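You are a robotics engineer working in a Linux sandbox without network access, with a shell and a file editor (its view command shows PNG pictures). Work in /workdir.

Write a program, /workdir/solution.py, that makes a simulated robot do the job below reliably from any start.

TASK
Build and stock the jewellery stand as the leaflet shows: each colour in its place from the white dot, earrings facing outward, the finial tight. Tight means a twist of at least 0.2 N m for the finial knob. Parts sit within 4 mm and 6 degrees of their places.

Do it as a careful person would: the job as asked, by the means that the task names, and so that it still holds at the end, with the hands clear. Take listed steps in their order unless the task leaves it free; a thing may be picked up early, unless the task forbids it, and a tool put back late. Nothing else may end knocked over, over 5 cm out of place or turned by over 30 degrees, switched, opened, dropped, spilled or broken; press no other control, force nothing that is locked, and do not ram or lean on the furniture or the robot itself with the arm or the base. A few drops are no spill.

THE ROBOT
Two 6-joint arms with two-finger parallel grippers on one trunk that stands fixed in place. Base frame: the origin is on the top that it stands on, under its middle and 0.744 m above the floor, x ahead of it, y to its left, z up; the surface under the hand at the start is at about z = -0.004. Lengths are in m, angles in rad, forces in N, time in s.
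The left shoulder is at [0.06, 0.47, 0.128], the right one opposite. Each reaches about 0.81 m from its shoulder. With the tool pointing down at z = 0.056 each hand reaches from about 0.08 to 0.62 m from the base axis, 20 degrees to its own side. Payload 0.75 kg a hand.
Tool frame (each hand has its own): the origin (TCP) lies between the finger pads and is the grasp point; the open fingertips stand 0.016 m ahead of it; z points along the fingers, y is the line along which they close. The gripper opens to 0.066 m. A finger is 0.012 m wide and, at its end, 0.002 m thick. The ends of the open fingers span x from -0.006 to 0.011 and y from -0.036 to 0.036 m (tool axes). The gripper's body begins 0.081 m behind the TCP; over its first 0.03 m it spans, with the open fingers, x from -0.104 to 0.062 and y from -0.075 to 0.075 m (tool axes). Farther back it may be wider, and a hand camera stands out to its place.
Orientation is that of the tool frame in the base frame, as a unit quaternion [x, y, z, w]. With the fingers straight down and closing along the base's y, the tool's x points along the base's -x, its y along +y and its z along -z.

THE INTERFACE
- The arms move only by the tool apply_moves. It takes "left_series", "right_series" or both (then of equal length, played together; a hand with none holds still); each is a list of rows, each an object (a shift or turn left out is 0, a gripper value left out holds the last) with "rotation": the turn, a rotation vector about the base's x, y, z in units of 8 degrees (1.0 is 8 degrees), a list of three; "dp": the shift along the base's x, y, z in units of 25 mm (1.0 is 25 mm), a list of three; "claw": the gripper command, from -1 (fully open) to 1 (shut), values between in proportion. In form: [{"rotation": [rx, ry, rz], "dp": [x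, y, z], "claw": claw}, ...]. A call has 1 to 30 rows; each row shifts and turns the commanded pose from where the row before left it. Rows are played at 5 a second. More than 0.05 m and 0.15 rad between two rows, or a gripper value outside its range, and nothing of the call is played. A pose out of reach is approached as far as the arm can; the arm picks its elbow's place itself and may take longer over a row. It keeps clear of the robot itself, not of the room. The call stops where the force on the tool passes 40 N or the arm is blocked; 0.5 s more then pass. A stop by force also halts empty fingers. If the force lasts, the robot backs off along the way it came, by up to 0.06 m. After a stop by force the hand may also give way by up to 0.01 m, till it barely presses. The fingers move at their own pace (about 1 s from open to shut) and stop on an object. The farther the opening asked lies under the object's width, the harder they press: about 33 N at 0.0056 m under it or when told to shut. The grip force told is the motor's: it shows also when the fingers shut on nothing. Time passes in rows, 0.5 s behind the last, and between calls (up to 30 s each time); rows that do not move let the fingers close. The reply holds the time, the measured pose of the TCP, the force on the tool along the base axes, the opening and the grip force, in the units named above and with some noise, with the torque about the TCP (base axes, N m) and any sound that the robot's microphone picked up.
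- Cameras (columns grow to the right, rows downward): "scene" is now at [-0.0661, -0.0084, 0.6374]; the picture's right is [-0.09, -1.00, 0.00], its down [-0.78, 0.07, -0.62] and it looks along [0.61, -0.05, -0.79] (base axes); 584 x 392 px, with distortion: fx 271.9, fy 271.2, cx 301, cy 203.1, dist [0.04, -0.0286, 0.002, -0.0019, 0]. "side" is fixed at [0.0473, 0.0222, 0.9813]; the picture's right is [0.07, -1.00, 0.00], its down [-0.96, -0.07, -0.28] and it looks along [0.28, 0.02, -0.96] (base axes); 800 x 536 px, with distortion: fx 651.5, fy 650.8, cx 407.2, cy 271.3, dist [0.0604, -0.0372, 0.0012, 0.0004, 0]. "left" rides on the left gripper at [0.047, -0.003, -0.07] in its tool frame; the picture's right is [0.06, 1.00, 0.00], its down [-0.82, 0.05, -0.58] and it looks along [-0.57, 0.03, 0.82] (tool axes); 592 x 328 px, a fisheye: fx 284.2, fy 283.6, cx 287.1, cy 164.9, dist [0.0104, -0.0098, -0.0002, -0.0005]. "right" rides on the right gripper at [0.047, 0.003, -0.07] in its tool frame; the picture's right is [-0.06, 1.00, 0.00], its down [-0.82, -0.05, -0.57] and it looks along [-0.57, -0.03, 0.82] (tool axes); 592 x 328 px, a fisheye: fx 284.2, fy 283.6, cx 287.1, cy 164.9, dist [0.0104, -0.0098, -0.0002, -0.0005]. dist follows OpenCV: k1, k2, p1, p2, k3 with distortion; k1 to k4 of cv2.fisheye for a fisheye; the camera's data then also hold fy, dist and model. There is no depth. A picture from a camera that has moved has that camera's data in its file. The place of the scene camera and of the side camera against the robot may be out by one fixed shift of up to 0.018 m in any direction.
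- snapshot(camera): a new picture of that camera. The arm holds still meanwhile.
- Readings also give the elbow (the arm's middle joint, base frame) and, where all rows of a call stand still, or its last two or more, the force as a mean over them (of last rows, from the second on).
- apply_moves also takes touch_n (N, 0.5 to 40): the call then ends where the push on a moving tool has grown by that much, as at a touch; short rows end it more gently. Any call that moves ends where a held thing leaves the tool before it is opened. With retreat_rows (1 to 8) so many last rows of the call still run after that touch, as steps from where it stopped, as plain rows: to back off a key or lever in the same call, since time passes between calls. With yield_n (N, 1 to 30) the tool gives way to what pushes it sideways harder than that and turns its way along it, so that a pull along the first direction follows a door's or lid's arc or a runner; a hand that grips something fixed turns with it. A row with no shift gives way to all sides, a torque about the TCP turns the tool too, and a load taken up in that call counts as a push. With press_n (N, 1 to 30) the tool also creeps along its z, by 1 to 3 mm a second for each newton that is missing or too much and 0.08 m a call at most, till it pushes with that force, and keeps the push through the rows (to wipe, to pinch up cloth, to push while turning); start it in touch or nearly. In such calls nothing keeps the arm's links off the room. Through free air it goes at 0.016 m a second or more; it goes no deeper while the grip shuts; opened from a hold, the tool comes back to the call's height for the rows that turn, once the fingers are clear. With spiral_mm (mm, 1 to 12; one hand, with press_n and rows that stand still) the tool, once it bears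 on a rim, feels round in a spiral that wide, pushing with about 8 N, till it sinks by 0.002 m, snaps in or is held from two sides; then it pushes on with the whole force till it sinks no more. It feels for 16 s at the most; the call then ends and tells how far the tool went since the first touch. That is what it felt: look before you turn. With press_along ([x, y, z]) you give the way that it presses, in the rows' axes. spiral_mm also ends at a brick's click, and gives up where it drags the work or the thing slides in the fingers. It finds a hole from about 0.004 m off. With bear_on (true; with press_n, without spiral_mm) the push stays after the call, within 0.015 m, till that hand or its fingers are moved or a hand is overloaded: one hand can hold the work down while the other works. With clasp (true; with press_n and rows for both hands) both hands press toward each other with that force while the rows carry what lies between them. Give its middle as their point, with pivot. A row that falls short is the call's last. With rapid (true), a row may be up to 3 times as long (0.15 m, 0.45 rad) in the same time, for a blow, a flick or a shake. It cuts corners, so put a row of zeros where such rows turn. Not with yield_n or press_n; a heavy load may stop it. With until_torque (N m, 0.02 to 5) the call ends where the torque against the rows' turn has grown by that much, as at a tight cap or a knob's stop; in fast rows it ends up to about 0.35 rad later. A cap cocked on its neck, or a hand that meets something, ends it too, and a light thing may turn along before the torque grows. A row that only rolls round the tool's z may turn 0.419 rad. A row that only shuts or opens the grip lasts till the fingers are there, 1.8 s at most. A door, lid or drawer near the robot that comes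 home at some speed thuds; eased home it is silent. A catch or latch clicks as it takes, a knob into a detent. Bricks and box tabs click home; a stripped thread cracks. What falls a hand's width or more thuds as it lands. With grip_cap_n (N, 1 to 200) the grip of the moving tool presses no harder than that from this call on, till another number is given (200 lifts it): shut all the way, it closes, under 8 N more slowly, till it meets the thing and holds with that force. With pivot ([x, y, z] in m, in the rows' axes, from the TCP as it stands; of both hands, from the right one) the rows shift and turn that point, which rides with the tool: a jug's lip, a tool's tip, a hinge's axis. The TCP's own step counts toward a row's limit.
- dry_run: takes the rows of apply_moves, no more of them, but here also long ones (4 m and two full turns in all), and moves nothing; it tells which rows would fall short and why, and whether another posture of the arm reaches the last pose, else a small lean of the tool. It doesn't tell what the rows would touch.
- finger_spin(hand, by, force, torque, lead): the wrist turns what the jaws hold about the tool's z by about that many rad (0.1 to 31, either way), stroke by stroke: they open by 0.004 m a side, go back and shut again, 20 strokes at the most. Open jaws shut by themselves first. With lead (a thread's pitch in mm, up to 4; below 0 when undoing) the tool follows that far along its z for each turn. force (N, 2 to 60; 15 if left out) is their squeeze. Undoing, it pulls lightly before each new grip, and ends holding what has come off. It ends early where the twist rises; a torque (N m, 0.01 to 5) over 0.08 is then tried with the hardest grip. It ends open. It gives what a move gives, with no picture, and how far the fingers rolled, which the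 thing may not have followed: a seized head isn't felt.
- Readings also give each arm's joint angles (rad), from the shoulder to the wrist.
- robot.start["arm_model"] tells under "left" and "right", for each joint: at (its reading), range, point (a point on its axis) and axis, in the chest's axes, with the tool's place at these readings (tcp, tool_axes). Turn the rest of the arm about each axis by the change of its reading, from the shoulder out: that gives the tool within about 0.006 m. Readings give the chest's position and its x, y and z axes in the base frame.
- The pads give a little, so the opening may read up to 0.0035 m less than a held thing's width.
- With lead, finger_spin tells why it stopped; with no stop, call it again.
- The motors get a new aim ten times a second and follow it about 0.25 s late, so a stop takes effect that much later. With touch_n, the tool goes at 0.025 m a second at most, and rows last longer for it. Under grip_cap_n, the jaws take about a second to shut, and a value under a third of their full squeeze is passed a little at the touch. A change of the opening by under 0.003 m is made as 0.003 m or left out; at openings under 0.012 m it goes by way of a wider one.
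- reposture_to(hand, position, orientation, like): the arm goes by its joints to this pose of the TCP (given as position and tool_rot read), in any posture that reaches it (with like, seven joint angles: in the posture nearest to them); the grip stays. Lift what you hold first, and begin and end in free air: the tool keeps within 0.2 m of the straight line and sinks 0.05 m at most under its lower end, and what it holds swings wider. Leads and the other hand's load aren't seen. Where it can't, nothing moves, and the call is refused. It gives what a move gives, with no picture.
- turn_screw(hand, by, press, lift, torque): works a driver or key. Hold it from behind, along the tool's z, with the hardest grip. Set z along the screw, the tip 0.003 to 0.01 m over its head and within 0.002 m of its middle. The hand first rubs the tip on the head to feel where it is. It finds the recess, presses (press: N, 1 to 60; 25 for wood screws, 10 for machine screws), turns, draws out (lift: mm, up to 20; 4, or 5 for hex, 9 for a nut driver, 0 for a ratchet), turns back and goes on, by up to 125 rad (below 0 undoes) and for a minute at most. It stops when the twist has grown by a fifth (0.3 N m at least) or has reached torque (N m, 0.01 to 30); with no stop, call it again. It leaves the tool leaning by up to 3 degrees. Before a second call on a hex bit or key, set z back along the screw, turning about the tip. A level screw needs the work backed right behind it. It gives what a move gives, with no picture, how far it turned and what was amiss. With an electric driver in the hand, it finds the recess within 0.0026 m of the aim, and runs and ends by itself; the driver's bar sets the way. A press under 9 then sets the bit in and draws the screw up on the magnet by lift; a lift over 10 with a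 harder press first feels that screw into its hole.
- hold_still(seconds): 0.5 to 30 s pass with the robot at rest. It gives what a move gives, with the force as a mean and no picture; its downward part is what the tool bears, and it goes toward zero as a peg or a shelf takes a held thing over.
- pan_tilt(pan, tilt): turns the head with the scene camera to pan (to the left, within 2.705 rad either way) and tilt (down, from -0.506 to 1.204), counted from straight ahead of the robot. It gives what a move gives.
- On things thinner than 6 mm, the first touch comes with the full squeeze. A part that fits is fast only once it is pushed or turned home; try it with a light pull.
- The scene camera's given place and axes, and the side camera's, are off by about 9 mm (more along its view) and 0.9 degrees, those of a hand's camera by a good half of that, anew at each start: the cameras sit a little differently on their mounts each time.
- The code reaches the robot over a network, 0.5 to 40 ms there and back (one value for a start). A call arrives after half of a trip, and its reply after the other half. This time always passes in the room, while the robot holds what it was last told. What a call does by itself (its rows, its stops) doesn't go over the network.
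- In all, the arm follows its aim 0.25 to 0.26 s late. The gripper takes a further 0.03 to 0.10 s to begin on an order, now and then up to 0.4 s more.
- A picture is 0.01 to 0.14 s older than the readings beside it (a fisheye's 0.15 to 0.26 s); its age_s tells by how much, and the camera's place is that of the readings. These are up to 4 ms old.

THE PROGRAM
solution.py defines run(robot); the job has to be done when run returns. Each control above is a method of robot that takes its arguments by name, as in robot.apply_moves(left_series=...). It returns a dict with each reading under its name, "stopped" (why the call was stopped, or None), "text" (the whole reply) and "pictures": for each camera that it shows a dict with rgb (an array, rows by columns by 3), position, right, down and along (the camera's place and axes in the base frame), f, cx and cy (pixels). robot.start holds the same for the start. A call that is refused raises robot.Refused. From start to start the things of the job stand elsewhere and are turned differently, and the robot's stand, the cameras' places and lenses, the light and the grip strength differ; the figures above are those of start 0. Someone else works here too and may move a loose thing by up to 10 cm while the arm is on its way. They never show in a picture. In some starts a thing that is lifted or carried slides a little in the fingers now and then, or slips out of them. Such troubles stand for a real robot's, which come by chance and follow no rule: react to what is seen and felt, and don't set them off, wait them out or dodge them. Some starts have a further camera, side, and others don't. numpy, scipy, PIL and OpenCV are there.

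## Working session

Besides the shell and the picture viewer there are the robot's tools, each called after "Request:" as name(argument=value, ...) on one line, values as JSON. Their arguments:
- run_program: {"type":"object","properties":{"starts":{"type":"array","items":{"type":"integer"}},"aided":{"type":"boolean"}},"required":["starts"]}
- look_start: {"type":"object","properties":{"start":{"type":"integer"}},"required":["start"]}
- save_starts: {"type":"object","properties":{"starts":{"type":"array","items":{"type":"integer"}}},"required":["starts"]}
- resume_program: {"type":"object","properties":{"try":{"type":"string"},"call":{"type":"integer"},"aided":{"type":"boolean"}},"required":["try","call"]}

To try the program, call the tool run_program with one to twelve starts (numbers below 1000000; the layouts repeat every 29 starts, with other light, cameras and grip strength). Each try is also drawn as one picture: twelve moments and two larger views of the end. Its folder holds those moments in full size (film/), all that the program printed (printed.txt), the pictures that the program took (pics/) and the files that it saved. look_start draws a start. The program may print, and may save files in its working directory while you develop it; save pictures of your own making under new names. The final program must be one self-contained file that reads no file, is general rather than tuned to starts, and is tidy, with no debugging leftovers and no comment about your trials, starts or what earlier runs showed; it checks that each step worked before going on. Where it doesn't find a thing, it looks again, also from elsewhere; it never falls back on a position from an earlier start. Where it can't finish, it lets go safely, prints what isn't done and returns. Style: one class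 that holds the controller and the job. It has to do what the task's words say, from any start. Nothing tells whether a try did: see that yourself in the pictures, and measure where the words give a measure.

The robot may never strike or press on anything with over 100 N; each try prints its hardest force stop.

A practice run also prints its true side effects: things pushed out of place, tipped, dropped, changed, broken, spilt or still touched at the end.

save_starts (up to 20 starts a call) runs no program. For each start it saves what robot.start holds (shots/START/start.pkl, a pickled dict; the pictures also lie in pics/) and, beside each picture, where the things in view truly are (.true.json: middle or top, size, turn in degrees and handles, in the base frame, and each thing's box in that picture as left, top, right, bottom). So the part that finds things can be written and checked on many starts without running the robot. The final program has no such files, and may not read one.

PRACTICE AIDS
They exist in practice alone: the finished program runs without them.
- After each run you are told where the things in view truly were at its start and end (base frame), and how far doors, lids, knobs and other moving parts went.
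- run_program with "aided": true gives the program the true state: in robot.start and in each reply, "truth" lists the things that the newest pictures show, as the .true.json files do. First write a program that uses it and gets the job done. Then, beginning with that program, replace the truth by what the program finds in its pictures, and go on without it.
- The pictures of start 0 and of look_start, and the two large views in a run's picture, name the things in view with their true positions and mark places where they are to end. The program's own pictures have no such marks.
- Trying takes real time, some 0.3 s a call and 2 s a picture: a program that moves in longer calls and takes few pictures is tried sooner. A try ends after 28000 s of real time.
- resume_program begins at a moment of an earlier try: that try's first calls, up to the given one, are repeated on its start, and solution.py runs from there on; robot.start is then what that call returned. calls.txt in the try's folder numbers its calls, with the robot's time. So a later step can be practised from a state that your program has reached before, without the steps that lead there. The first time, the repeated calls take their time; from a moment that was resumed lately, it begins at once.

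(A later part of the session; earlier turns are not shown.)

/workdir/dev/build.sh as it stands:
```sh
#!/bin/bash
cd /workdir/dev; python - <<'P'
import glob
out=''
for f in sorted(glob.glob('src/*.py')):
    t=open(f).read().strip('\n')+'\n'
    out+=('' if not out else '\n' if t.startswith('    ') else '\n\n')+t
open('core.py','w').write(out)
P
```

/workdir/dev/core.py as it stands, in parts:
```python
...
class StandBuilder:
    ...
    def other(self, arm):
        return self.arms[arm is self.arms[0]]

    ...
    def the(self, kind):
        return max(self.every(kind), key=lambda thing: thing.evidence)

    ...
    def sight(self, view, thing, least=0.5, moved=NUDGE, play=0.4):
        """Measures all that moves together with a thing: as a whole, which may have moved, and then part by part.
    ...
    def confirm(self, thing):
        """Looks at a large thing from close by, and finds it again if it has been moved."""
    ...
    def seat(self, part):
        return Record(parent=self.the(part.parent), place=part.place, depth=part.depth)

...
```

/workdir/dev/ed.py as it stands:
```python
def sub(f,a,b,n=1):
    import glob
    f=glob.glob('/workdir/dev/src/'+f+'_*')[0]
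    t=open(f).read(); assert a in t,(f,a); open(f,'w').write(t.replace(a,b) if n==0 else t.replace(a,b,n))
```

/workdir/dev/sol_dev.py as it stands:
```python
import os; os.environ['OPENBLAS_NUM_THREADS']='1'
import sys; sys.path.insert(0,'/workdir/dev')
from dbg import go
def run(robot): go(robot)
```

```bash
cd /workdir; cd dev; tail -130 ../runs/055_start239/calls.txt | awk '{printf "%s:%s ", $1, substr($4,1,1)}'; python mont.py /tmp/v/b.png 5 0.5 $(ls ../runs/055_start239/pics/*.png | tail -45); grep -n "def sight" -A32 src/*.py | cut -d- -f3-;  grep -n "def confirm" -A28 src/*.py | cut -d- -f3-; sed -n 112,209p src/4_est.py
```

```text
371:a 372:a 373:s 374:a 375:a 376:s 377:a 378:s 379:a 380:a 381:s 382:a 383:a 384:a 385:s 386:a 387:a 388:s 389:a 390:a 391:s 392:a 393:s 394:a 395:a 396:s 397:a 398:a 399:a 400:s 401:a 402:a 403:s 404:a 405:a 406:s 407:a 408:s 409:a 410:a 411:s 412:a 413:a 414:a 415:s 416:a 417:a 418:s 419:a 420:a 421:s 422:a 423:s 424:a 425:a 426:s 427:a 428:a 429:a 430:s 431:a 432:a 433:s 434:a 435:a 436:s 437:a 438:s 439:a 440:a 441:s 442:a 443:a 444:a 445:s 446:a 447:a 448:s 449:a 450:a 451:s 452:a 453:s 454:a 455:a 456:s 457:a 458:a 459:a 460:s 461:a 462:a 463:s 464:a 465:a 466:s 467:a 468:s 469:a 470:a 471:s 472:a 473:a 474:a 475:s 476:a 477:a 478:s 479:a 480:a 481:s 482:a 483:s 484:a 485:a 486:s 487:a 488:a 489:s 490:a 491:a 492:s 493:a 494:a 495:a 496:a 497:a 498:a 499:s 500:a src/6_find.py:248:    def sight(self, view, thing, least=0.5, moved=NUDGE, play=0.4):
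        """Measures all that moves together with a thing: as a whole, which may have moved, and then part by part.

        Tells whether it is there. The large parts may have turned on each other by about play degrees."""
        members = sorted(self.assembly(thing), key=lambda member: -member.form.radius)
        if len(members) < 2:
            return self.measure(view, thing, least, moved) if members else None
        root = self.root(thing)
        for member in members:
            self.doubt(member, np.array([0.3, 0.3, 0, 0, 0, play]) * (member.kind in LARGE))
        for sigma in (moved, (1, 1, 0, 0, 0, moved[5])):
            whole = self.whole(view, root)
            found = self.glimpse(view, whole, sigma)
            if found.share > max(self.match(view, whole).share, 0.3) + 0.05:
                self.state[root.index] += found.cross[root.index] @ np.linalg.solve(found.spread, found.twist)
                self.doubt(root, [1, 1, 0, 0, 0, 1])
        for member in members:
            self.measure(view, member, 0.5)
        found = self.match(view, self.whole(view, root))
        return bool(found.share > least - 0.05) if found.length else None

    def relocate(self, thing):
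        """Searches the head's picture, round where a thing was, for it together with all that it carries."""
        view = self.gaze(float(self.pose(thing)[1, 3]), 0.92)
        spread = np.diag(np.array([12, 12, 2, 1, 1, 10]) * np.repeat([MM, DEG], 3)) ** 2
        for steps in (np.arange(-3, 4) * 0.03, [0]):
            M, whole = self.as_seen(view, thing), self.whole(view, thing).form
            starts = [frame((x, y, 0)) @ turn(2, yaw) for x in steps for y in steps for yaw in (-0.15, 0.15)]
            start, found = max(((start, fit(view, whole, M @ start, spread, (), self.rng)) for start in starts),
                               key=lambda result: result[1].share)
            move = motion(twist(start @ motion(found.twist)) * [1, 1, 0, 0, 0, 1])
            self.attach(thing, self.table, self.pose(thing) @ self.sized(move), [4, 4, 0.1, 0.1, 0.1, 3])

src/6_find.py:281:    def confirm(self, thing):
        """Looks at a large thing from close by, and finds it again if it has been moved."""
        for attempt in range(6):
            view = self.look_at(self.middle(thing), 0.26, whim=attempt)
            if self.sight(view, thing, 0.55 - 0.02 * attempt, (8, 8, 0, 0, 0, 12), play=2):
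                return
            if len(self.assembly(thing)) > 1:
                self.relocate(thing)
                continue
            thing.evidence = 0
            self.decoys.append((thing.kind, self.pose(thing)[:3, 3] / self.scale))
            if attempt % 2 or not self.discover(view, {thing.kind: 1}):
                self.overview([thing.kind])
        raise RuntimeError("the " + thing.kind + " cannot be made out")

    def spares(self, part):
        """The things that can serve as this part, the surest first."""
        things = [t for t in self.every(part.kind) if t.colour == part.colour and not t.fitted]
        return sorted(things, key=lambda thing: -thing.evidence)

    def is_there(self, thing):
        """Looks at a thing from close by, and tells whether it is still where it was."""
        standing = not thing.seat and not thing.fallen
        if standing and thing.kind in LARGE:
            with suppress(RuntimeError):
                self.confirm(thing)
                return True
            return False
        self.doubt(thing, PLAY[thing.kind])
        view = make_view(picture)
        view.owner, view.mount, view.time = arm or self.head, camera_pose(picture), self.reading["time"]
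        if arm:
            view.q, view.mount = arm.q, inverse(links(arm.shoulder, arm.q)[-1]) @ view.mount
            if arm.mount is None and not self.measure_fingers(view):
                return view
            arm.mount = view.mount @ motion(self.state[arm.index[12:18]])
            finger = FINGER_HULL + [0, arm.opening / 2, 0]
            view.free[grown(silhouette(view, carry(inverse(arm.mount), [finger, finger * [1, -1, 1]])), 3)] = 0
        view.grain = grain(view)
        return view

    def measure_fingers(self, view):
        """The fingers in a hand camera's picture tell how the camera sits on its mount."""
        arm, edges = view.owner, []
        for side in (-1, 1):
            points = (FINGER_EDGE + [0, arm.opening / 2 / MM, 0]) * [1, side, 1]
            edges += [line(a, b, 1.5, -side) for a, b in zip(points, points[1:])]
        form = shape(9, 1, boxes=[(1, 1, -200, -199)], marks=edges)
        fingers = Record(kind="fingers", form=form, index=self.new_states([0] * 6))
        self.attach(fingers, arm, self.pose(arm), [0.25] * 6)
        view.grain, merits = grain(view), {}
        for depth in np.arange(-4, 5) * 0.005:
            self.state[arm.index[14]] = depth
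            found = self.match(view, fingers)
            merits[depth] = found.share - 0.03 * found.surprise
        self.state[arm.index[14]] = max(merits, key=merits.get)
        return self.measure(view, fingers, 0.65)

    def match(self, view, thing):
        """Fits a thing to a view, within what the filter holds possible."""
        index, link = [self.size, view.owner.index], thing
        while link:
            index, link = index + [link.index], link.parent
        index = np.unique(np.concatenate(index))
        states = np.tile(self.state, (len(index) + 1, 1))
        states[1 + np.arange(len(index)), index] += 1e-5
        M = inverse(self.eye(view, states)) @ self.pose(thing, states)
        if thing.kind != "fingers":
            M[:, :3, 3] /= states[:, self.size]
        J = twist(inverse(M[0]) @ M[1:]) / 1e-5
        cross = self.covariance[:, index] @ J
        spread = J.T @ cross[index] + np.diag(np.repeat([0.1 * MM, 0.1 * DEG], 3) ** 2)
        screens = () if thing.kind == "whole" else self.screens(view, thing)
        found = fit(view, thing.form, M[0], spread, screens, self.rng)
        found.cross, found.spread = cross, spread
        found.share *= (found.surprise < 5) / (1 - 0.7 * found.glare)
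        return found

    def glimpse(self, view, thing, moved):
        """Fits a thing to a view as if it might have moved by about that much, and lets the filter learn nothing."""
        before = self.covariance.copy()
        self.doubt(thing, moved)
        found, self.covariance = self.match(view, thing), before
        return found

    def measure(self, view, thing, least=0.45, moved=None):
        """Lets the filter learn from a thing in a view, if enough of its edges are there. Tells whether they are,
        or gives None if it is out of view.

        With moved, it also tries whether the thing, or what it stands on, has moved by about that much."""
        found = self.match(view, thing)
        if moved is not None:
            before = self.covariance.copy()
            self.doubt(self.root(thing), moved)
            other = self.match(view, thing)
            if other.share > max(found.share, least, 0.42) + 0.06:
                found = other
            else:
                self.covariance = before
        if found.share > least:
            self.state += found.cross @ np.linalg.solve(found.spread, found.twist)
            gain = np.linalg.solve(np.eye(6) + found.information @ found.spread, found.information)
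            self.covariance -= found.cross @ (gain + gain.T) @ found.cross.T / 2
        return bool(found.share > least) if found.length else None

    def root(self, thing):
        """The thing that stands on the table, or is held, and carries this one."""
        return self.root(thing.parent) if thing.parent and thing.parent.parent else thing

    def as_seen(self, view, thing):
        """A thing's pose in a camera's axes, as if it had its nominal size."""
        M = inverse(self.eye(view)) @ self.pose(thing)
        M[:3, 3] /= self.scale
        return M

    def sized(self, pose):
        return frame(pose[..., :3, 3] * self.scale, pose[..., :3, :3])

    def screens(self, view, thing):
        """The things that may hide this one: their solids and their poses as seen."""
        things = [thing] + [t for t in self.things if t is not thing]
        M = np.array([self.as_seen(view, t) for t in things])
        sizes = np.array([(t.form.radius, t.form.height / 2) for t in things])
        middles = M[:, :3, 3] + M[:, :3, 2] * sizes[:, 1:]
        widths = np.arcsin(np.minimum(norm(sizes) / norm(middles), 1))
        near = unit(middles) @ unit(middles[0]) > np.cos(widths + widths[0])
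        return [(t.form.solids, A) for t, A, n in zip(things, M, near) if n and t is not thing]
```

View /tmp/v/b.png

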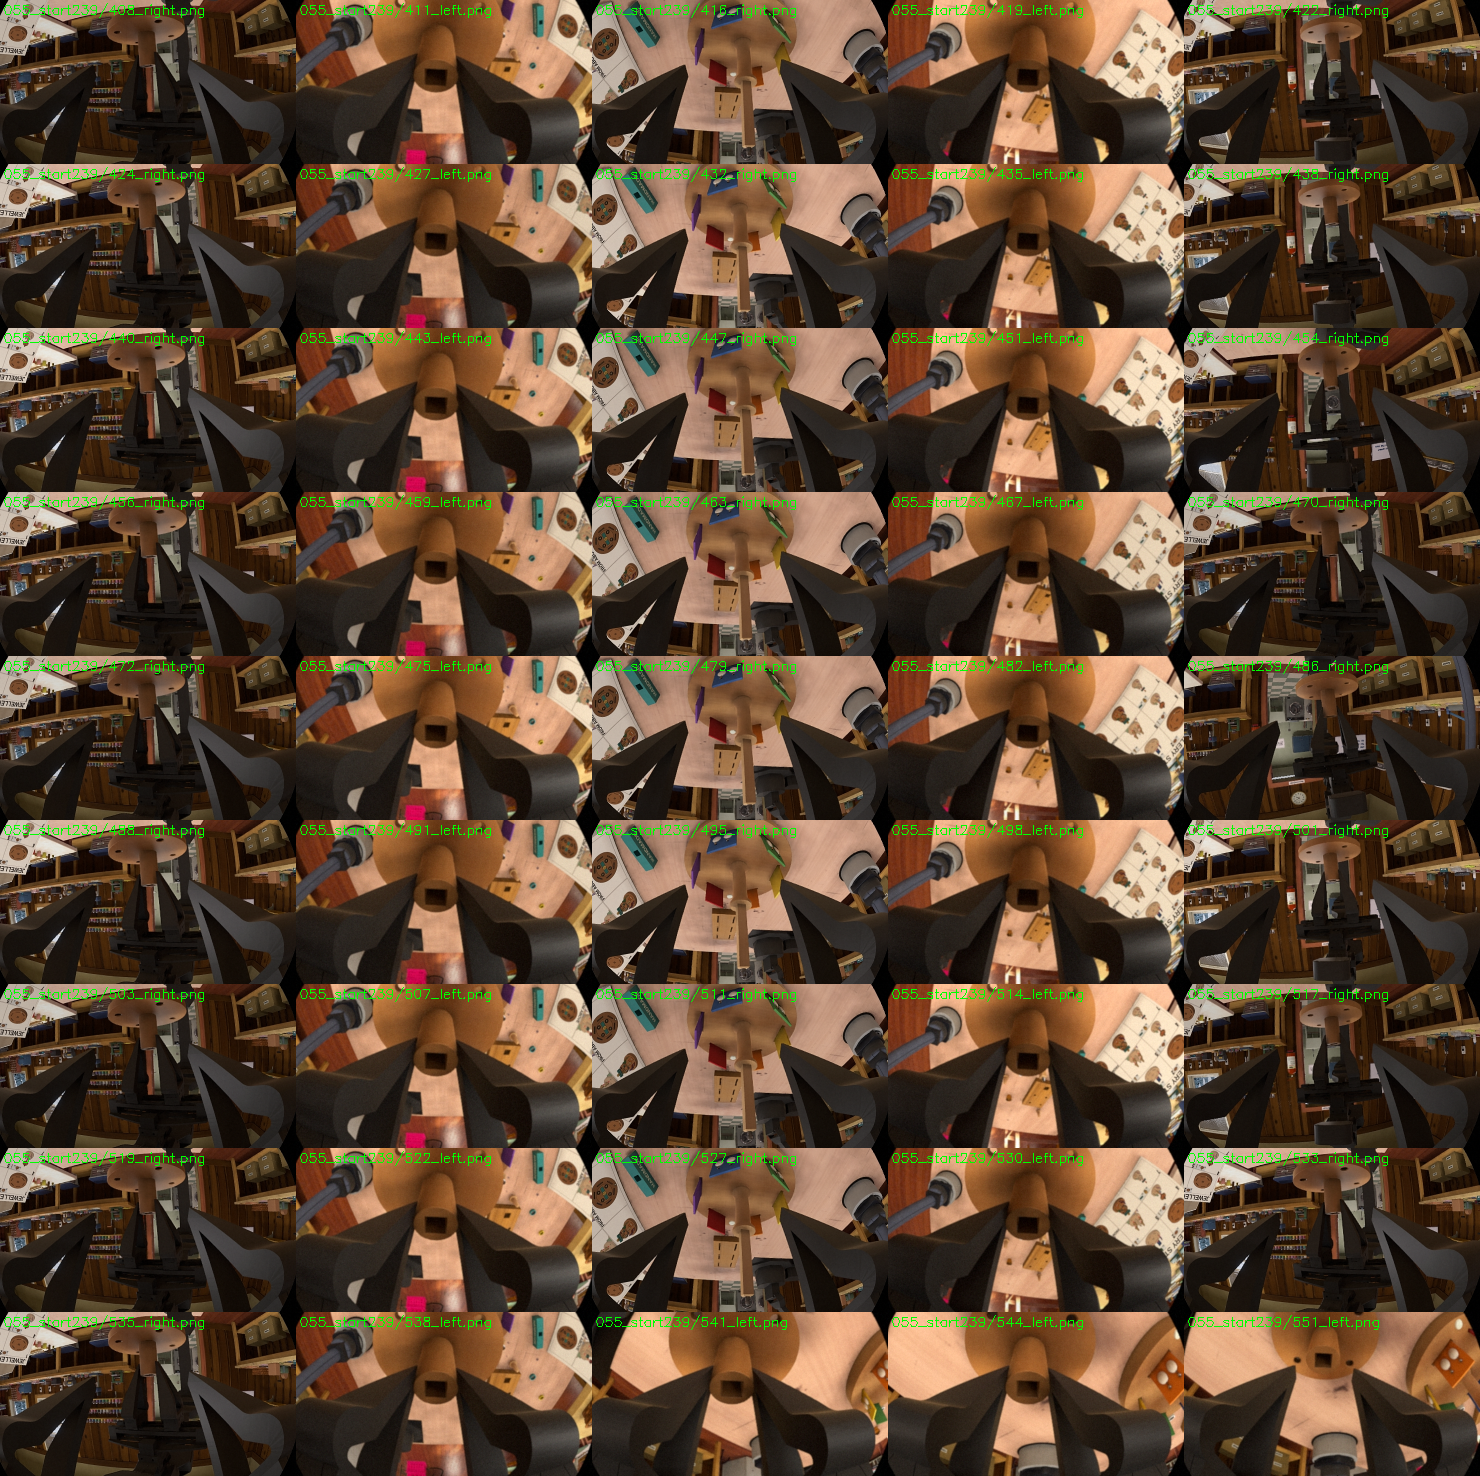

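```bash
cd /workdir/dev; python - <<'P'
from ed import sub
sub('7','''                if self.sight(view, seat.parent) is False:
''','''                if self.sight(view, seat.parent) is False and not arm.assured:
''')
sub('7','''            arm.held, giver = thing, self.other(arm)
''','''            arm.held, arm.assured, giver = thing, False, self.other(arm)
''')
sub('8','''        """Takes the next part to its seat, by way of a halt if need be."""
''','''        """Takes the next part to its seat, by way of a halt if need be.

        A part that is still in a hand may hide the stand from it, so the other hand makes sure where that is."""
''')
sub('8','''                self.confirm(self.the("base"))
                self.bring''','''                self.confirm(self.the("base"))
                arm.assured = True
                self.bring''')
sub('4','''held=None, unsure=1,
''','''held=None, assured=False, unsure=1,
''')
P
./build.sh; awk 'length>120' core.py; python -c "import core"; grep -n "assured" core.py; cp core.py final_v5.py; cd ..; cp dev/sol_dev.py solution.py
```

```text
732:        arm = Record(name=name, parent=None, index=self.new_states(sigma), held=None, assured=False, unsure=1,
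1627:            arm.held, arm.assured, giver = thing, False, self.other(arm)
1806:                if self.sight(view, seat.parent) is False and not arm.assured:
1969:                arm.assured = True
```

Request:
run_program(starts=[239,244,245,246,247,248,249,250,256,268,253,254], aided=true)

```text
start 239: the program ran to its end; ended at 1596 s after 908 calls; force stops 0; side effects: none; picture: runs/056_start239/film.png
truly, at the start (base frame, m): jewellery stand base middle [0.29, 0.062, 0.012], turned 180.0 degrees; stand post middle [0.531, -0.346, 0.096], turned 175.0 degrees; ring tier middle [0.41, 0.27, 0.029], turned 103.0 degrees; header sign middle [0.475, 0.049, 0.012], turned 113.0 degrees; ring cone middle [0.261, -0.13, 0.023], turned 26.0 degrees; resin ring middle [0.309, -0.093, 0.004], turned 161.0 degrees; ring cone middle [0.432, -0.06, 0.023], turned -44.0 degrees; resin ring middle [0.533, -0.102, 0.004], turned 26.0 degrees; ring cone middle [0.2, -0.115, 0.023], turned -91.0 degrees; resin ring middle [0.233, -0.227, 0.004], turned 26.0 degrees; ring cone middle [0.49, -0.288, 0.023], turned -64.0 degrees; resin ring middle [0.633, -0.192, 0.004], turned -7.0 degrees; drop earring card middle [0.297, 0.34, 0.033], turned -86.0 degrees; drop earring card middle [0.256, 0.267, 0.033], turned -86.0 degrees; drop earring card middle [0.246, 0.406, 0.033], turned -86.0 degrees; drop earring card middle [0.302, 0.271, 0.033], turned -86.0 degrees
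truly, at the end (base frame, m): jewellery stand base middle [0.291, 0.063, 0.012], turned 176.0 degrees; stand post middle [0.291, 0.063, 0.102], turned 178.0 degrees; ring tier middle [0.291, 0.063, 0.134], turned -4.0 degrees; header sign middle [0.291, 0.063, 0.177], turned 176.0 degrees; ring cone middle [0.263, 0.095, 0.13], turned 28.0 degrees; resin ring middle [0.322, 0.091, 0.127], turned 109.0 degrees; ring cone middle [0.259, 0.036, 0.13], turned -78.0 degrees; resin ring middle [0.263, 0.096, 0.127], turned -16.0 degrees; ring cone middle [0.322, 0.09, 0.13], turned -147.0 degrees; resin ring middle [0.258, 0.035, 0.127], turned 179.0 degrees; ring cone middle [0.318, 0.031, 0.13], turned -39.0 degrees; resin ring middle [0.318, 0.03, 0.127], turned 57.0 degrees; drop earring card middle [0.33, 0.122, 0.038], turned 146.0 degrees; drop earring card middle [0.259, 0.127, 0.038], turned -154.0 degrees; drop earring card middle [0.219, 0.067, 0.038], turned -94.0 degrees; drop earring card middle [0.252, 0.005, 0.038], turned -34.0 degrees
fitted 18 cpu 95

start 244: the program ran to its end; ended at 2160 s after 1132 calls; force stops 0; side effects: none; picture: runs/056_start244/film.png
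truly, at the start (base frame, m): jewellery stand base middle [0.252, 0.073, 0.011], turned 99.0 degrees; stand post middle [0.341, -0.251, 0.092], turned 103.0 degrees; ring tier middle [0.429, 0.316, 0.027], turned -74.0 degrees; header sign middle [0.472, 0.133, 0.01], turned -95.0 degrees; ring cone middle [0.506, -0.284, 0.022], turned 30.0 degrees; resin ring middle [0.338, -0.066, 0.003], turned 55.0 degrees; ring cone middle [0.322, -0.053, 0.022], turned 12.0 degrees; resin ring middle [0.28, -0.168, 0.003], turned -17.0 degrees; ring cone middle [0.554, -0.157, 0.022], turned -2.0 degrees; resin ring middle [0.569, -0.198, 0.003], turned -133.0 degrees; ring cone middle [0.241, -0.086, 0.022], turned 114.0 degrees; resin ring middle [0.406, 0.016, 0.003], turned 153.0 degrees; drop earring card middle [0.265, 0.348, 0.031], turned -58.0 degrees; drop earring card middle [0.263, 0.268, 0.031], turned -58.0 degrees; drop earring card middle [0.192, 0.382, 0.031], turned -58.0 degrees; drop earring card middle [0.301, 0.291, 0.031], turned -58.0 degrees
truly, at the end (base frame, m): jewellery stand base middle [0.252, 0.074, 0.011], turned 97.0 degrees; stand post middle [0.252, 0.074, 0.097], turned 97.0 degrees; ring tier middle [0.252, 0.074, 0.129], turned 97.0 degrees; header sign middle [0.252, 0.074, 0.17], turned 97.0 degrees; ring cone middle [0.227, 0.042, 0.125], turned 82.0 degrees; resin ring middle [0.284, 0.048, 0.121], turned 53.0 degrees; ring cone middle [0.22, 0.099, 0.125], turned -78.0 degrees; resin ring middle [0.277, 0.107, 0.121], turned -130.0 degrees; ring cone middle [0.284, 0.049, 0.125], turned 19.0 degrees; resin ring middle [0.221, 0.099, 0.121], turned -113.0 degrees; ring cone middle [0.277, 0.106, 0.125], turned 46.0 degrees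; resin ring middle [0.228, 0.043, 0.121], turned -91.0 degrees; drop earring card middle [0.315, 0.047, 0.036], turned 67.0 degrees; drop earring card middle [0.306, 0.115, 0.036], turned 127.0 degrees; drop earring card middle [0.244, 0.142, 0.036], turned -173.0 degrees; drop earring card middle [0.19, 0.1, 0.036], turned -113.0 degrees
fitted 18 cpu 163

start 245: the program ran to its end; ended at 2270 s after 1342 calls; force stops 0; side effects: none; picture: runs/056_start245/film.png
truly, at the start (base frame, m): jewellery stand base middle [0.32, 0.023, 0.003], turned -169.0 degrees; stand post middle [0.54, -0.298, 0.084], turned -133.0 degrees; ring tier middle [0.415, 0.312, 0.019], turned 1.0 degrees; header sign middle [0.462, 0.021, 0.003], turned -70.0 degrees; ring cone middle [0.432, -0.38, 0.014], turned -20.0 degrees; resin ring middle [0.146, -0.297, -0.005], turned -165.0 degrees; ring cone middle [0.243, -0.126, 0.014], turned -40.0 degrees; resin ring middle [0.313, -0.31, -0.005], turned 115.0 degrees; ring cone middle [0.366, -0.371, 0.014], turned -66.0 degrees; resin ring middle [0.378, -0.107, -0.005], turned 9.0 degrees; ring cone middle [0.45, -0.111, 0.014], turned 164.0 degrees; resin ring middle [0.629, -0.317, -0.005], turned 10.0 degrees; drop earring card middle [0.241, 0.273, 0.023], turned -78.0 degrees; drop earring card middle [0.212, 0.198, 0.023], turned -78.0 degrees; drop earring card middle [0.183, 0.329, 0.023], turned -78.0 degrees; drop earring card middle [0.255, 0.207, 0.023], turned -78.0 degrees
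truly, at the end (base frame, m): jewellery stand base middle [0.322, 0.024, 0.003], turned 175.0 degrees; stand post middle [0.323, 0.025, 0.09], turned -5.0 degrees; ring tier middle [0.322, 0.025, 0.121], turned 175.0 degrees; header sign middle [0.322, 0.025, 0.162], turned -7.0 degrees; ring cone middle [0.291, -0.002, 0.117], turned 28.0 degrees; resin ring middle [0.353, 0.05, 0.113], turned 63.0 degrees; ring cone middle [0.354, 0.051, 0.117], turned -76.0 degrees; resin ring middle [0.295, 0.055, 0.113], turned -10.0 degrees; ring cone middle [0.349, -0.007, 0.117], turned -146.0 degrees; resin ring middle [0.292, -0.001, 0.113], turned 19.0 degrees; ring cone middle [0.296, 0.056, 0.117], turned 69.0 degrees; resin ring middle [0.35, -0.006, 0.113], turned 117.0 degrees; drop earring card middle [0.361, 0.08, 0.028], turned 145.0 degrees; drop earring card middle [0.293, 0.085, 0.028], turned -155.0 degrees; drop earring card middle [0.254, 0.03, 0.028], turned -95.0 degrees; drop earring card middle [0.284, -0.032, 0.028], turned -35.0 degrees
fitted 18 cpu 140

start 246: the program ran to its end; ended at 2037 s after 1141 calls; force stops 0; side effects: none; picture: runs/056_start246/film.png
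truly, at the start (base frame, m): jewellery stand base middle [0.195, -0.025, 0.011], turned -129.0 degrees; stand post middle [0.35, -0.331, 0.096], turned 145.0 degrees; ring tier middle [0.42, 0.356, 0.029], turned -35.0 degrees; header sign middle [0.508, -0.199, 0.011], turned -107.0 degrees; ring cone middle [0.418, 0.095, 0.023], turned 6.0 degrees; resin ring middle [0.387, -0.41, 0.003], turned 173.0 degrees; ring cone middle [0.269, -0.217, 0.023], turned -120.0 degrees; resin ring middle [0.359, 0.047, 0.003], turned 138.0 degrees; ring cone middle [0.379, 0.101, 0.023], turned -99.0 degrees; resin ring middle [0.437, -0.322, 0.003], turned 65.0 degrees; ring cone middle [0.383, -0.022, 0.023], turned 78.0 degrees; resin ring middle [0.603, -0.209, 0.003], turned 42.0 degrees; drop earring card middle [0.259, 0.255, 0.033], turned -60.0 degrees; drop earring card middle [0.254, 0.171, 0.033], turned -60.0 degrees; drop earring card middle [0.184, 0.292, 0.033], turned -60.0 degrees; drop earring card middle [0.295, 0.195, 0.033], turned -60.0 degrees
truly, at the end (base frame, m): jewellery stand base middle [0.195, -0.025, 0.011], turned -133.0 degrees; stand post middle [0.195, -0.025, 0.102], turned 47.0 degrees; ring tier middle [0.195, -0.025, 0.134], turned 137.0 degrees; header sign middle [0.195, -0.025, 0.177], turned 47.0 degrees; ring cone middle [0.152, -0.027, 0.131], turned 22.0 degrees; resin ring middle [0.192, 0.017, 0.127], turned -134.0 degrees; ring cone middle [0.237, -0.024, 0.131], turned -104.0 degrees; resin ring middle [0.152, -0.027, 0.127], turned -114.0 degrees; ring cone middle [0.193, 0.017, 0.131], turned -29.0 degrees; resin ring middle [0.197, -0.067, 0.127], turned 119.0 degrees; ring cone middle [0.196, -0.067, 0.131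], turned -99.0 degrees; resin ring middle [0.237, -0.023, 0.127], turned -1.0 degrees; drop earring card middle [0.174, 0.042, 0.037], turned -163.0 degrees; drop earring card middle [0.126, -0.01, 0.037], turned -103.0 degrees; drop earring card middle [0.147, -0.076, 0.037], turned -43.0 degrees; drop earring card middle [0.216, -0.093, 0.037], turned 17.0 degrees
tier: it slipped from the fingers; fitted 18 cpu 148

start 247: the program ran to its end; ended at 1712 s after 968 calls; force stops 0; side effects: none; picture: runs/056_start247/film.png
truly, at the start (base frame, m): jewellery stand base middle [0.188, 0.005, 0.007], turned 162.0 degrees; stand post middle [0.434, 0.088, 0.091], turned 7.0 degrees; ring tier middle [0.482, 0.266, 0.024], turned 165.0 degrees; header sign middle [0.575, -0.239, 0.007], turned -151.0 degrees; ring cone middle [0.352, 0.094, 0.018], turned -21.0 degrees; resin ring middle [0.299, -0.19, -0.001], turned 42.0 degrees; ring cone middle [0.192, -0.327, 0.018], turned 31.0 degrees; resin ring middle [0.184, 0.155, -0.001], turned -102.0 degrees; ring cone middle [0.238, -0.244, 0.018], turned 100.0 degrees; resin ring middle [0.517, -0.375, -0.001], turned -41.0 degrees; ring cone middle [0.317, -0.368, 0.018], turned 172.0 degrees; resin ring middle [0.215, -0.289, -0.001], turned 57.0 degrees; drop earring card middle [0.332, 0.303, 0.028], turned -69.0 degrees; drop earring card middle [0.314, 0.221, 0.028], turned -69.0 degrees; drop earring card middle [0.264, 0.351, 0.028], turned -69.0 degrees; drop earring card middle [0.357, 0.238, 0.028], turned -69.0 degrees
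truly, at the end (base frame, m): jewellery stand base middle [0.189, 0.004, 0.007], turned 162.0 degrees; stand post middle [0.189, 0.004, 0.097], turned 71.0 degrees; ring tier middle [0.189, 0.004, 0.13], turned -109.0 degrees; header sign middle [0.189, 0.003, 0.172], turned -19.0 degrees; ring cone middle [0.17, 0.042, 0.126], turned -161.0 degrees; resin ring middle [0.228, 0.023, 0.122], turned 172.0 degrees; ring cone middle [0.151, -0.015, 0.126], turned 172.0 degrees; resin ring middle [0.17, 0.043, 0.122], turned 171.0 degrees; ring cone middle [0.227, 0.022, 0.126], turned -160.0 degrees; resin ring middle [0.151, -0.015, 0.122], turned -105.0 degrees; ring cone middle [0.208, -0.035, 0.126], turned 109.0 degrees; resin ring middle [0.208, -0.036, 0.122], turned -29.0 degrees; drop earring card middle [0.242, 0.051, 0.033], turned 132.0 degrees; drop earring card middle [0.175, 0.073, 0.033], turned -168.0 degrees; drop earring card middle [0.121, 0.026, 0.033], turned -108.0 degrees; drop earring card middle [0.137, -0.043, 0.033], turned -48.0 degrees
fitted 18 cpu 97

start 248: the program ran to its end; ended at 1881 s after 1074 calls; force stops 0; side effects: none; picture: runs/056_start248/film.png
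truly, at the start (base frame, m): jewellery stand base middle [0.224, -0.048, 0.009], turned 155.0 degrees; stand post middle [0.58, -0.35, 0.093], turned -82.0 degrees; ring tier middle [0.468, 0.19, 0.026], turned -72.0 degrees; header sign middle [0.528, -0.224, 0.009], turned -122.0 degrees; ring cone middle [0.229, -0.226, 0.021], turned 16.0 degrees; resin ring middle [0.344, -0.415, 0.001], turned -92.0 degrees; ring cone middle [0.506, -0.069, 0.021], turned 54.0 degrees; resin ring middle [0.464, 0.077, 0.001], turned -165.0 degrees; ring cone middle [0.507, -0.313, 0.006], turned -74.0 degrees; resin ring middle [0.325, -0.35, 0.001], turned 12.0 degrees; ring cone middle [0.253, -0.284, 0.021], turned 95.0 degrees; resin ring middle [0.44, -0.023, 0.001], turned -66.0 degrees; drop earring card middle [0.358, 0.261, 0.03], turned -94.0 degrees; drop earring card middle [0.307, 0.196, 0.03], turned -94.0 degrees; drop earring card middle [0.317, 0.333, 0.03], turned -94.0 degrees; drop earring card middle [0.353, 0.193, 0.03], turned -94.0 degrees
truly, at the end (base frame, m): jewellery stand base middle [0.223, -0.048, 0.009], turned 155.0 degrees; stand post middle [0.223, -0.048, 0.098], turned 156.0 degrees; ring tier middle [0.223, -0.048, 0.131], turned 155.0 degrees; header sign middle [0.223, -0.048, 0.173], turned -24.0 degrees; ring cone middle [0.263, -0.033, 0.127], turned -144.0 degrees; resin ring middle [0.264, -0.033, 0.123], turned 101.0 degrees; ring cone middle [0.184, -0.062, 0.127], turned 27.0 degrees; resin ring middle [0.21, -0.009, 0.123], turned 58.0 degrees; ring cone middle [0.238, -0.087, 0.127], turned -20.0 degrees; resin ring middle [0.185, -0.062, 0.123], turned 63.0 degrees; ring cone middle [0.209, -0.008, 0.127], turned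 159.0 degrees; resin ring middle [0.238, -0.088, 0.123], turned 37.0 degrees; drop earring card middle [0.28, -0.007, 0.035], turned 125.0 degrees; drop earring card middle [0.218, 0.02, 0.035], turned -175.0 degrees; drop earring card middle [0.159, -0.019, 0.035], turned -115.0 degrees; drop earring card middle [0.166, -0.089, 0.035], turned -55.0 degrees
post: the right arm cannot reach; fitted 18 cpu 106

start 249: the program ran to its end; ended at 1640 s after 918 calls; force stops 0; side effects: none; picture: runs/056_start249/film.png
truly, at the start (base frame, m): jewellery stand base middle [0.23, 0.054, 0.01], turned 80.0 degrees; stand post middle [0.364, 0.075, 0.092], turned -81.0 degrees; ring tier middle [0.373, 0.275, 0.027], turned 153.0 degrees; header sign middle [0.363, -0.072, 0.01], turned -96.0 degrees; ring cone middle [0.47, -0.243, 0.021], turned -62.0 degrees; resin ring middle [0.423, -0.263, 0.002], turned -88.0 degrees; ring cone middle [0.172, -0.235, 0.021], turned 95.0 degrees; resin ring middle [0.086, -0.154, 0.002], turned 91.0 degrees; ring cone middle [0.419, -0.305, 0.021], turned -107.0 degrees; resin ring middle [0.445, -0.047, 0.002], turned -97.0 degrees; ring cone middle [0.164, -0.108, 0.021], turned -120.0 degrees; resin ring middle [0.22, -0.126, 0.002], turned 72.0 degrees; drop earring card middle [0.204, 0.284, 0.031], turned -91.0 degrees; drop earring card middle [0.157, 0.218, 0.031], turned -91.0 degrees; drop earring card middle [0.161, 0.352, 0.031], turned -91.0 degrees; drop earring card middle [0.202, 0.216, 0.031], turned -91.0 degrees
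truly, at the end (base frame, m): jewellery stand base middle [0.23, 0.055, 0.01], turned 70.0 degrees; stand post middle [0.23, 0.055, 0.097], turned -19.0 degrees; ring tier middle [0.23, 0.055, 0.129], turned -111.0 degrees; header sign middle [0.23, 0.055, 0.17], turned -110.0 degrees; ring cone middle [0.267, 0.073, 0.125], turned 0.0 degrees; ring cone middle [0.247, 0.018, 0.125], turned -31.0 degrees; resin ring middle [0.268, 0.073, 0.121], turned 56.0 degrees; ring cone middle [0.193, 0.039, 0.125], turned 7.0 degrees; resin ring middle [0.213, 0.093, 0.121], turned -141.0 degrees; ring cone middle [0.213, 0.093, 0.125], turned -118.0 degrees; resin ring middle [0.193, 0.039, 0.121], turned -136.0 degrees; drop earring card middle [0.274, 0.004, 0.035], turned 40.0 degrees; drop earring card middle [0.297, 0.068, 0.035], turned 100.0 degrees; drop earring card middle [0.253, 0.12, 0.035], turned 160.0 degrees; drop earring card middle [0.186, 0.107, 0.035], turned -140.0 degrees; drop earring card middle [0.163, 0.043, 0.035], turned -80.0 degrees
fitted 18 cpu 104

start 250: the program ran to its end; ended at 2306 s after 1344 calls; force stops 0; side effects: none; picture: runs/056_start250/film.png
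truly, at the start (base frame, m): jewellery stand base middle [0.366, 0.047, 0.011], turned -93.0 degrees; stand post middle [0.545, -0.22, 0.097], turned 100.0 degrees; ring tier middle [0.464, 0.264, 0.029], turned -75.0 degrees; header sign middle [0.501, 0.088, 0.011], turned -105.0 degrees; ring cone middle [0.217, -0.213, 0.023], turned 164.0 degrees; resin ring middle [0.356, -0.334, 0.003], turned 170.0 degrees; ring cone middle [0.419, -0.353, 0.023], turned -147.0 degrees; resin ring middle [0.152, -0.156, 0.003], turned 137.0 degrees; ring cone middle [0.306, -0.267, 0.023], turned -62.0 degrees; resin ring middle [0.332, -0.421, 0.003], turned 123.0 degrees; ring cone middle [0.417, -0.308, 0.023], turned -175.0 degrees; resin ring middle [0.22, 0.099, 0.003], turned -63.0 degrees; drop earring card middle [0.281, 0.318, 0.033], turned -105.0 degrees; drop earring card middle [0.218, 0.261, 0.033], turned -105.0 degrees; drop earring card middle [0.253, 0.398, 0.033], turned -105.0 degrees; drop earring card middle [0.263, 0.249, 0.033], turned -105.0 degrees
truly, at the end (base frame, m): jewellery stand base middle [0.292, -0.004, 0.011], turned -100.0 degrees; stand post middle [0.292, -0.004, 0.103], turned 169.0 degrees; ring tier middle [0.292, -0.004, 0.136], turned -101.0 degrees; header sign middle [0.292, -0.004, 0.18], turned -102.0 degrees; ring cone middle [0.268, 0.031, 0.132], turned 63.0 degrees; resin ring middle [0.267, 0.031, 0.128], turned 1.0 degrees; ring cone middle [0.317, -0.04, 0.132], turned -54.0 degrees; resin ring middle [0.256, -0.029, 0.128], turned 81.0 degrees; ring cone middle [0.328, 0.02, 0.132], turned 32.0 degrees; resin ring middle [0.316, -0.041, 0.128], turned 35.0 degrees; ring cone middle [0.256, -0.029, 0.132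], turned -43.0 degrees; resin ring middle [0.328, 0.021, 0.128], turned -21.0 degrees; drop earring card middle [0.237, 0.042, 0.038], turned -130.0 degrees; drop earring card middle [0.225, -0.029, 0.038], turned -70.0 degrees; drop earring card middle [0.28, -0.076, 0.038], turned -10.0 degrees; drop earring card middle [0.348, -0.051, 0.038], turned 50.0 degrees
green card: the base is not where it was seen; finial: it does not go in; fitted 18 cpu 134

start 256: the program ran to its end; ended at 2022 s after 1103 calls; force stops 0; side effects: none; picture: runs/056_start256/film.png
truly, at the start (base frame, m): jewellery stand base middle [0.331, -0.072, 0.009], turned -95.0 degrees; stand post middle [0.448, -0.267, 0.094], turned 14.0 degrees; ring tier middle [0.391, 0.126, 0.026], turned 123.0 degrees; header sign middle [0.479, -0.157, 0.009], turned 79.0 degrees; ring cone middle [0.487, -0.343, 0.006], turned 79.0 degrees; resin ring middle [0.183, -0.179, 0.001], turned -25.0 degrees; ring cone middle [0.302, -0.275, 0.021], turned -141.0 degrees; resin ring middle [0.265, -0.485, 0.001], turned 106.0 degrees; ring cone middle [0.296, -0.203, 0.021], turned 151.0 degrees; resin ring middle [0.222, -0.257, 0.001], turned 80.0 degrees; ring cone middle [0.378, -0.444, 0.021], turned -126.0 degrees; resin ring middle [0.236, -0.433, 0.001], turned -65.0 degrees; drop earring card middle [0.261, 0.202, 0.03], turned -84.0 degrees; drop earring card middle [0.222, 0.127, 0.03], turned -84.0 degrees; drop earring card middle [0.207, 0.266, 0.03], turned -84.0 degrees; drop earring card middle [0.268, 0.132, 0.03], turned -84.0 degrees
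truly, at the end (base frame, m): jewellery stand base middle [0.33, -0.074, 0.009], turned -102.0 degrees; stand post middle [0.33, -0.074, 0.099], turned -10.0 degrees; ring tier middle [0.33, -0.075, 0.132], turned 169.0 degrees; header sign middle [0.329, -0.074, 0.175], turned 79.0 degrees; ring cone middle [0.354, -0.109, 0.128], turned -152.0 degrees; resin ring middle [0.306, -0.04, 0.124], turned 107.0 degrees; ring cone middle [0.365, -0.051, 0.128], turned 68.0 degrees; resin ring middle [0.296, -0.099, 0.124], turned 103.0 degrees; ring cone middle [0.295, -0.099, 0.128], turned -98.0 degrees; resin ring middle [0.353, -0.109, 0.124], turned -147.0 degrees; ring cone middle [0.305, -0.039, 0.128], turned -89.0 degrees; resin ring middle [0.365, -0.05, 0.124], turned 76.0 degrees; drop earring card middle [0.277, -0.027, 0.035], turned -132.0 degrees; drop earring card middle [0.263, -0.097, 0.035], turned -72.0 degrees; drop earring card middle [0.315, -0.144, 0.035], turned -12.0 degrees; drop earring card middle [0.383, -0.121, 0.035], turned 48.0 degrees
white ring: it is not where it was seen; white ring: it cannot be found; fitted 18 cpu 134

start 268: the program ran to its end; ended at 1666 s after 976 calls; force stops 0; side effects: none; picture: runs/056_start268/film.png
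truly, at the start (base frame, m): jewellery stand base middle [0.29, 0.062, 0.012], turned 180.0 degrees; stand post middle [0.531, -0.346, 0.096], turned 175.0 degrees; ring tier middle [0.41, 0.27, 0.029], turned 103.0 degrees; header sign middle [0.475, 0.049, 0.012], turned 113.0 degrees; ring cone middle [0.261, -0.13, 0.023], turned 26.0 degrees; resin ring middle [0.309, -0.093, 0.004], turned 161.0 degrees; ring cone middle [0.432, -0.06, 0.023], turned -44.0 degrees; resin ring middle [0.533, -0.102, 0.004], turned 26.0 degrees; ring cone middle [0.2, -0.115, 0.023], turned -91.0 degrees; resin ring middle [0.233, -0.227, 0.004], turned 26.0 degrees; ring cone middle [0.49, -0.288, 0.023], turned -64.0 degrees; resin ring middle [0.633, -0.192, 0.004], turned -7.0 degrees; drop earring card middle [0.297, 0.34, 0.033], turned -86.0 degrees; drop earring card middle [0.256, 0.267, 0.033], turned -86.0 degrees; drop earring card middle [0.246, 0.406, 0.033], turned -86.0 degrees; drop earring card middle [0.302, 0.271, 0.033], turned -86.0 degrees
truly, at the end (base frame, m): jewellery stand base middle [0.29, 0.062, 0.012], turned 178.0 degrees; stand post middle [0.29, 0.062, 0.102], turned 178.0 degrees; ring tier middle [0.29, 0.062, 0.134], turned 87.0 degrees; header sign middle [0.29, 0.062, 0.177], turned 177.0 degrees; ring cone middle [0.321, 0.09, 0.13], turned 2.0 degrees; resin ring middle [0.322, 0.09, 0.127], turned 84.0 degrees; ring cone middle [0.259, 0.033, 0.13], turned -83.0 degrees; resin ring middle [0.262, 0.093, 0.127], turned -28.0 degrees; ring cone middle [0.261, 0.093, 0.13], turned -64.0 degrees; resin ring middle [0.258, 0.033, 0.127], turned -157.0 degrees; ring cone middle [0.318, 0.031, 0.13], turned -53.0 degrees; resin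 ring middle [0.318, 0.032, 0.127], turned 26.0 degrees; drop earring card middle [0.328, 0.121, 0.038], turned 148.0 degrees; drop earring card middle [0.257, 0.124, 0.038], turned -152.0 degrees; drop earring card middle [0.219, 0.065, 0.038], turned -92.0 degrees; drop earring card middle [0.252, 0.002, 0.038], turned -32.0 degrees
fitted 18 cpu 92

start 253: the program ran to its end; ended at 1886 s after 1168 calls; force stops 0; side effects: none; picture: runs/056_start253/film.png
truly, at the start (base frame, m): jewellery stand base middle [0.266, 0.015, 0.012], turned 92.0 degrees; stand post middle [0.303, -0.179, 0.095], turned 96.0 degrees; ring tier middle [0.423, 0.235, 0.029], turned -70.0 degrees; header sign middle [0.418, 0.115, 0.011], turned 38.0 degrees; ring cone middle [0.493, -0.335, 0.023], turned -94.0 degrees; resin ring middle [0.448, 0.043, 0.004], turned 174.0 degrees; ring cone middle [0.331, -0.28, 0.023], turned 20.0 degrees; resin ring middle [0.414, -0.41, 0.004], turned 23.0 degrees; ring cone middle [0.382, -0.121, 0.023], turned 156.0 degrees; resin ring middle [0.13, -0.301, 0.004], turned 12.0 degrees; ring cone middle [0.358, -0.219, 0.023], turned 116.0 degrees; resin ring middle [0.536, -0.209, 0.004], turned 119.0 degrees; drop earring card middle [0.285, 0.293, 0.032], turned -72.0 degrees; drop earring card middle [0.262, 0.214, 0.032], turned -72.0 degrees; drop earring card middle [0.221, 0.345, 0.032], turned -72.0 degrees; drop earring card middle [0.306, 0.227, 0.032], turned -72.0 degrees
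truly, at the end (base frame, m): jewellery stand base middle [0.266, 0.014, 0.012], turned 88.0 degrees; stand post middle [0.266, 0.014, 0.1], turned 179.0 degrees; ring tier middle [0.266, 0.014, 0.132], turned -92.0 degrees; header sign middle [0.266, 0.014, 0.174], turned -92.0 degrees; ring cone middle [0.238, 0.045, 0.129], turned 173.0 degrees; resin ring middle [0.294, -0.014, 0.125], turned 165.0 degrees; ring cone middle [0.297, 0.043, 0.129], turned -149.0 degrees; resin ring middle [0.296, 0.043, 0.125], turned -114.0 degrees; ring cone middle [0.295, -0.016, 0.129], turned 176.0 degrees; resin ring middle [0.237, 0.045, 0.125], turned -63.0 degrees; ring cone middle [0.236, -0.014, 0.129], turned 158.0 degrees; resin ring middle [0.235, -0.014, 0.125], turned 147.0 degrees; drop earring card middle [0.325, -0.022, 0.037], turned 59.0 degrees; drop earring card middle [0.327, 0.048, 0.037], turned 119.0 degrees; drop earring card middle [0.268, 0.084, 0.037], turned 178.0 degrees; drop earring card middle [0.207, 0.05, 0.037], turned -121.0 degrees
fitted 18 cpu 111

start 254: the program ran to its end; ended at 1705 s after 982 calls; force stops 0; side effects: none; picture: runs/056_start254/film.png
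truly, at the start (base frame, m): jewellery stand base middle [0.336, 0.075, 0.006], turned -90.0 degrees; stand post middle [0.391, -0.282, 0.092], turned 78.0 degrees; ring tier middle [0.427, 0.292, 0.023], turned 116.0 degrees; header sign middle [0.488, 0.102, 0.006], turned 53.0 degrees; ring cone middle [0.504, -0.165, 0.017], turned 51.0 degrees; resin ring middle [0.19, -0.066, -0.002], turned -73.0 degrees; ring cone middle [0.289, -0.195, 0.017], turned -155.0 degrees; resin ring middle [0.639, -0.117, -0.002], turned 53.0 degrees; ring cone middle [0.569, -0.061, 0.017], turned 48.0 degrees; resin ring middle [0.271, -0.138, -0.002], turned 104.0 degrees; ring cone middle [0.318, -0.274, 0.017], turned -112.0 degrees; resin ring middle [0.278, -0.078, -0.002], turned 120.0 degrees; drop earring card middle [0.3, 0.398, 0.027], turned -101.0 degrees; drop earring card middle [0.24, 0.337, 0.027], turned -101.0 degrees; drop earring card middle [0.267, 0.477, 0.027], turned -101.0 degrees; drop earring card middle [0.286, 0.328, 0.027], turned -101.0 degrees
truly, at the end (base frame, m): jewellery stand base middle [0.336, 0.075, 0.006], turned -91.0 degrees; stand post middle [0.336, 0.076, 0.098], turned 179.0 degrees; ring tier middle [0.336, 0.076, 0.131], turned 179.0 degrees; header sign middle [0.336, 0.076, 0.174], turned 88.0 degrees; ring cone middle [0.366, 0.045, 0.127], turned 139.0 degrees; resin ring middle [0.305, 0.107, 0.123], turned 113.0 degrees; ring cone middle [0.367, 0.106, 0.127], turned 168.0 degrees; resin ring middle [0.306, 0.047, 0.123], turned 70.0 degrees; ring cone middle [0.306, 0.107, 0.127], turned -5.0 degrees; resin ring middle [0.366, 0.045, 0.123], turned 135.0 degrees; ring cone middle [0.305, 0.046, 0.127], turned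 81.0 degrees; resin ring middle [0.368, 0.106, 0.123], turned 46.0 degrees; drop earring card middle [0.274, 0.112, 0.032], turned -121.0 degrees; drop earring card middle [0.275, 0.04, 0.032], turned -61.0 degrees; drop earring card middle [0.335, 0.003, 0.032], turned -1.0 degrees; drop earring card middle [0.398, 0.039, 0.032], turned 59.0 degrees
fitted 18 cpu 93
```

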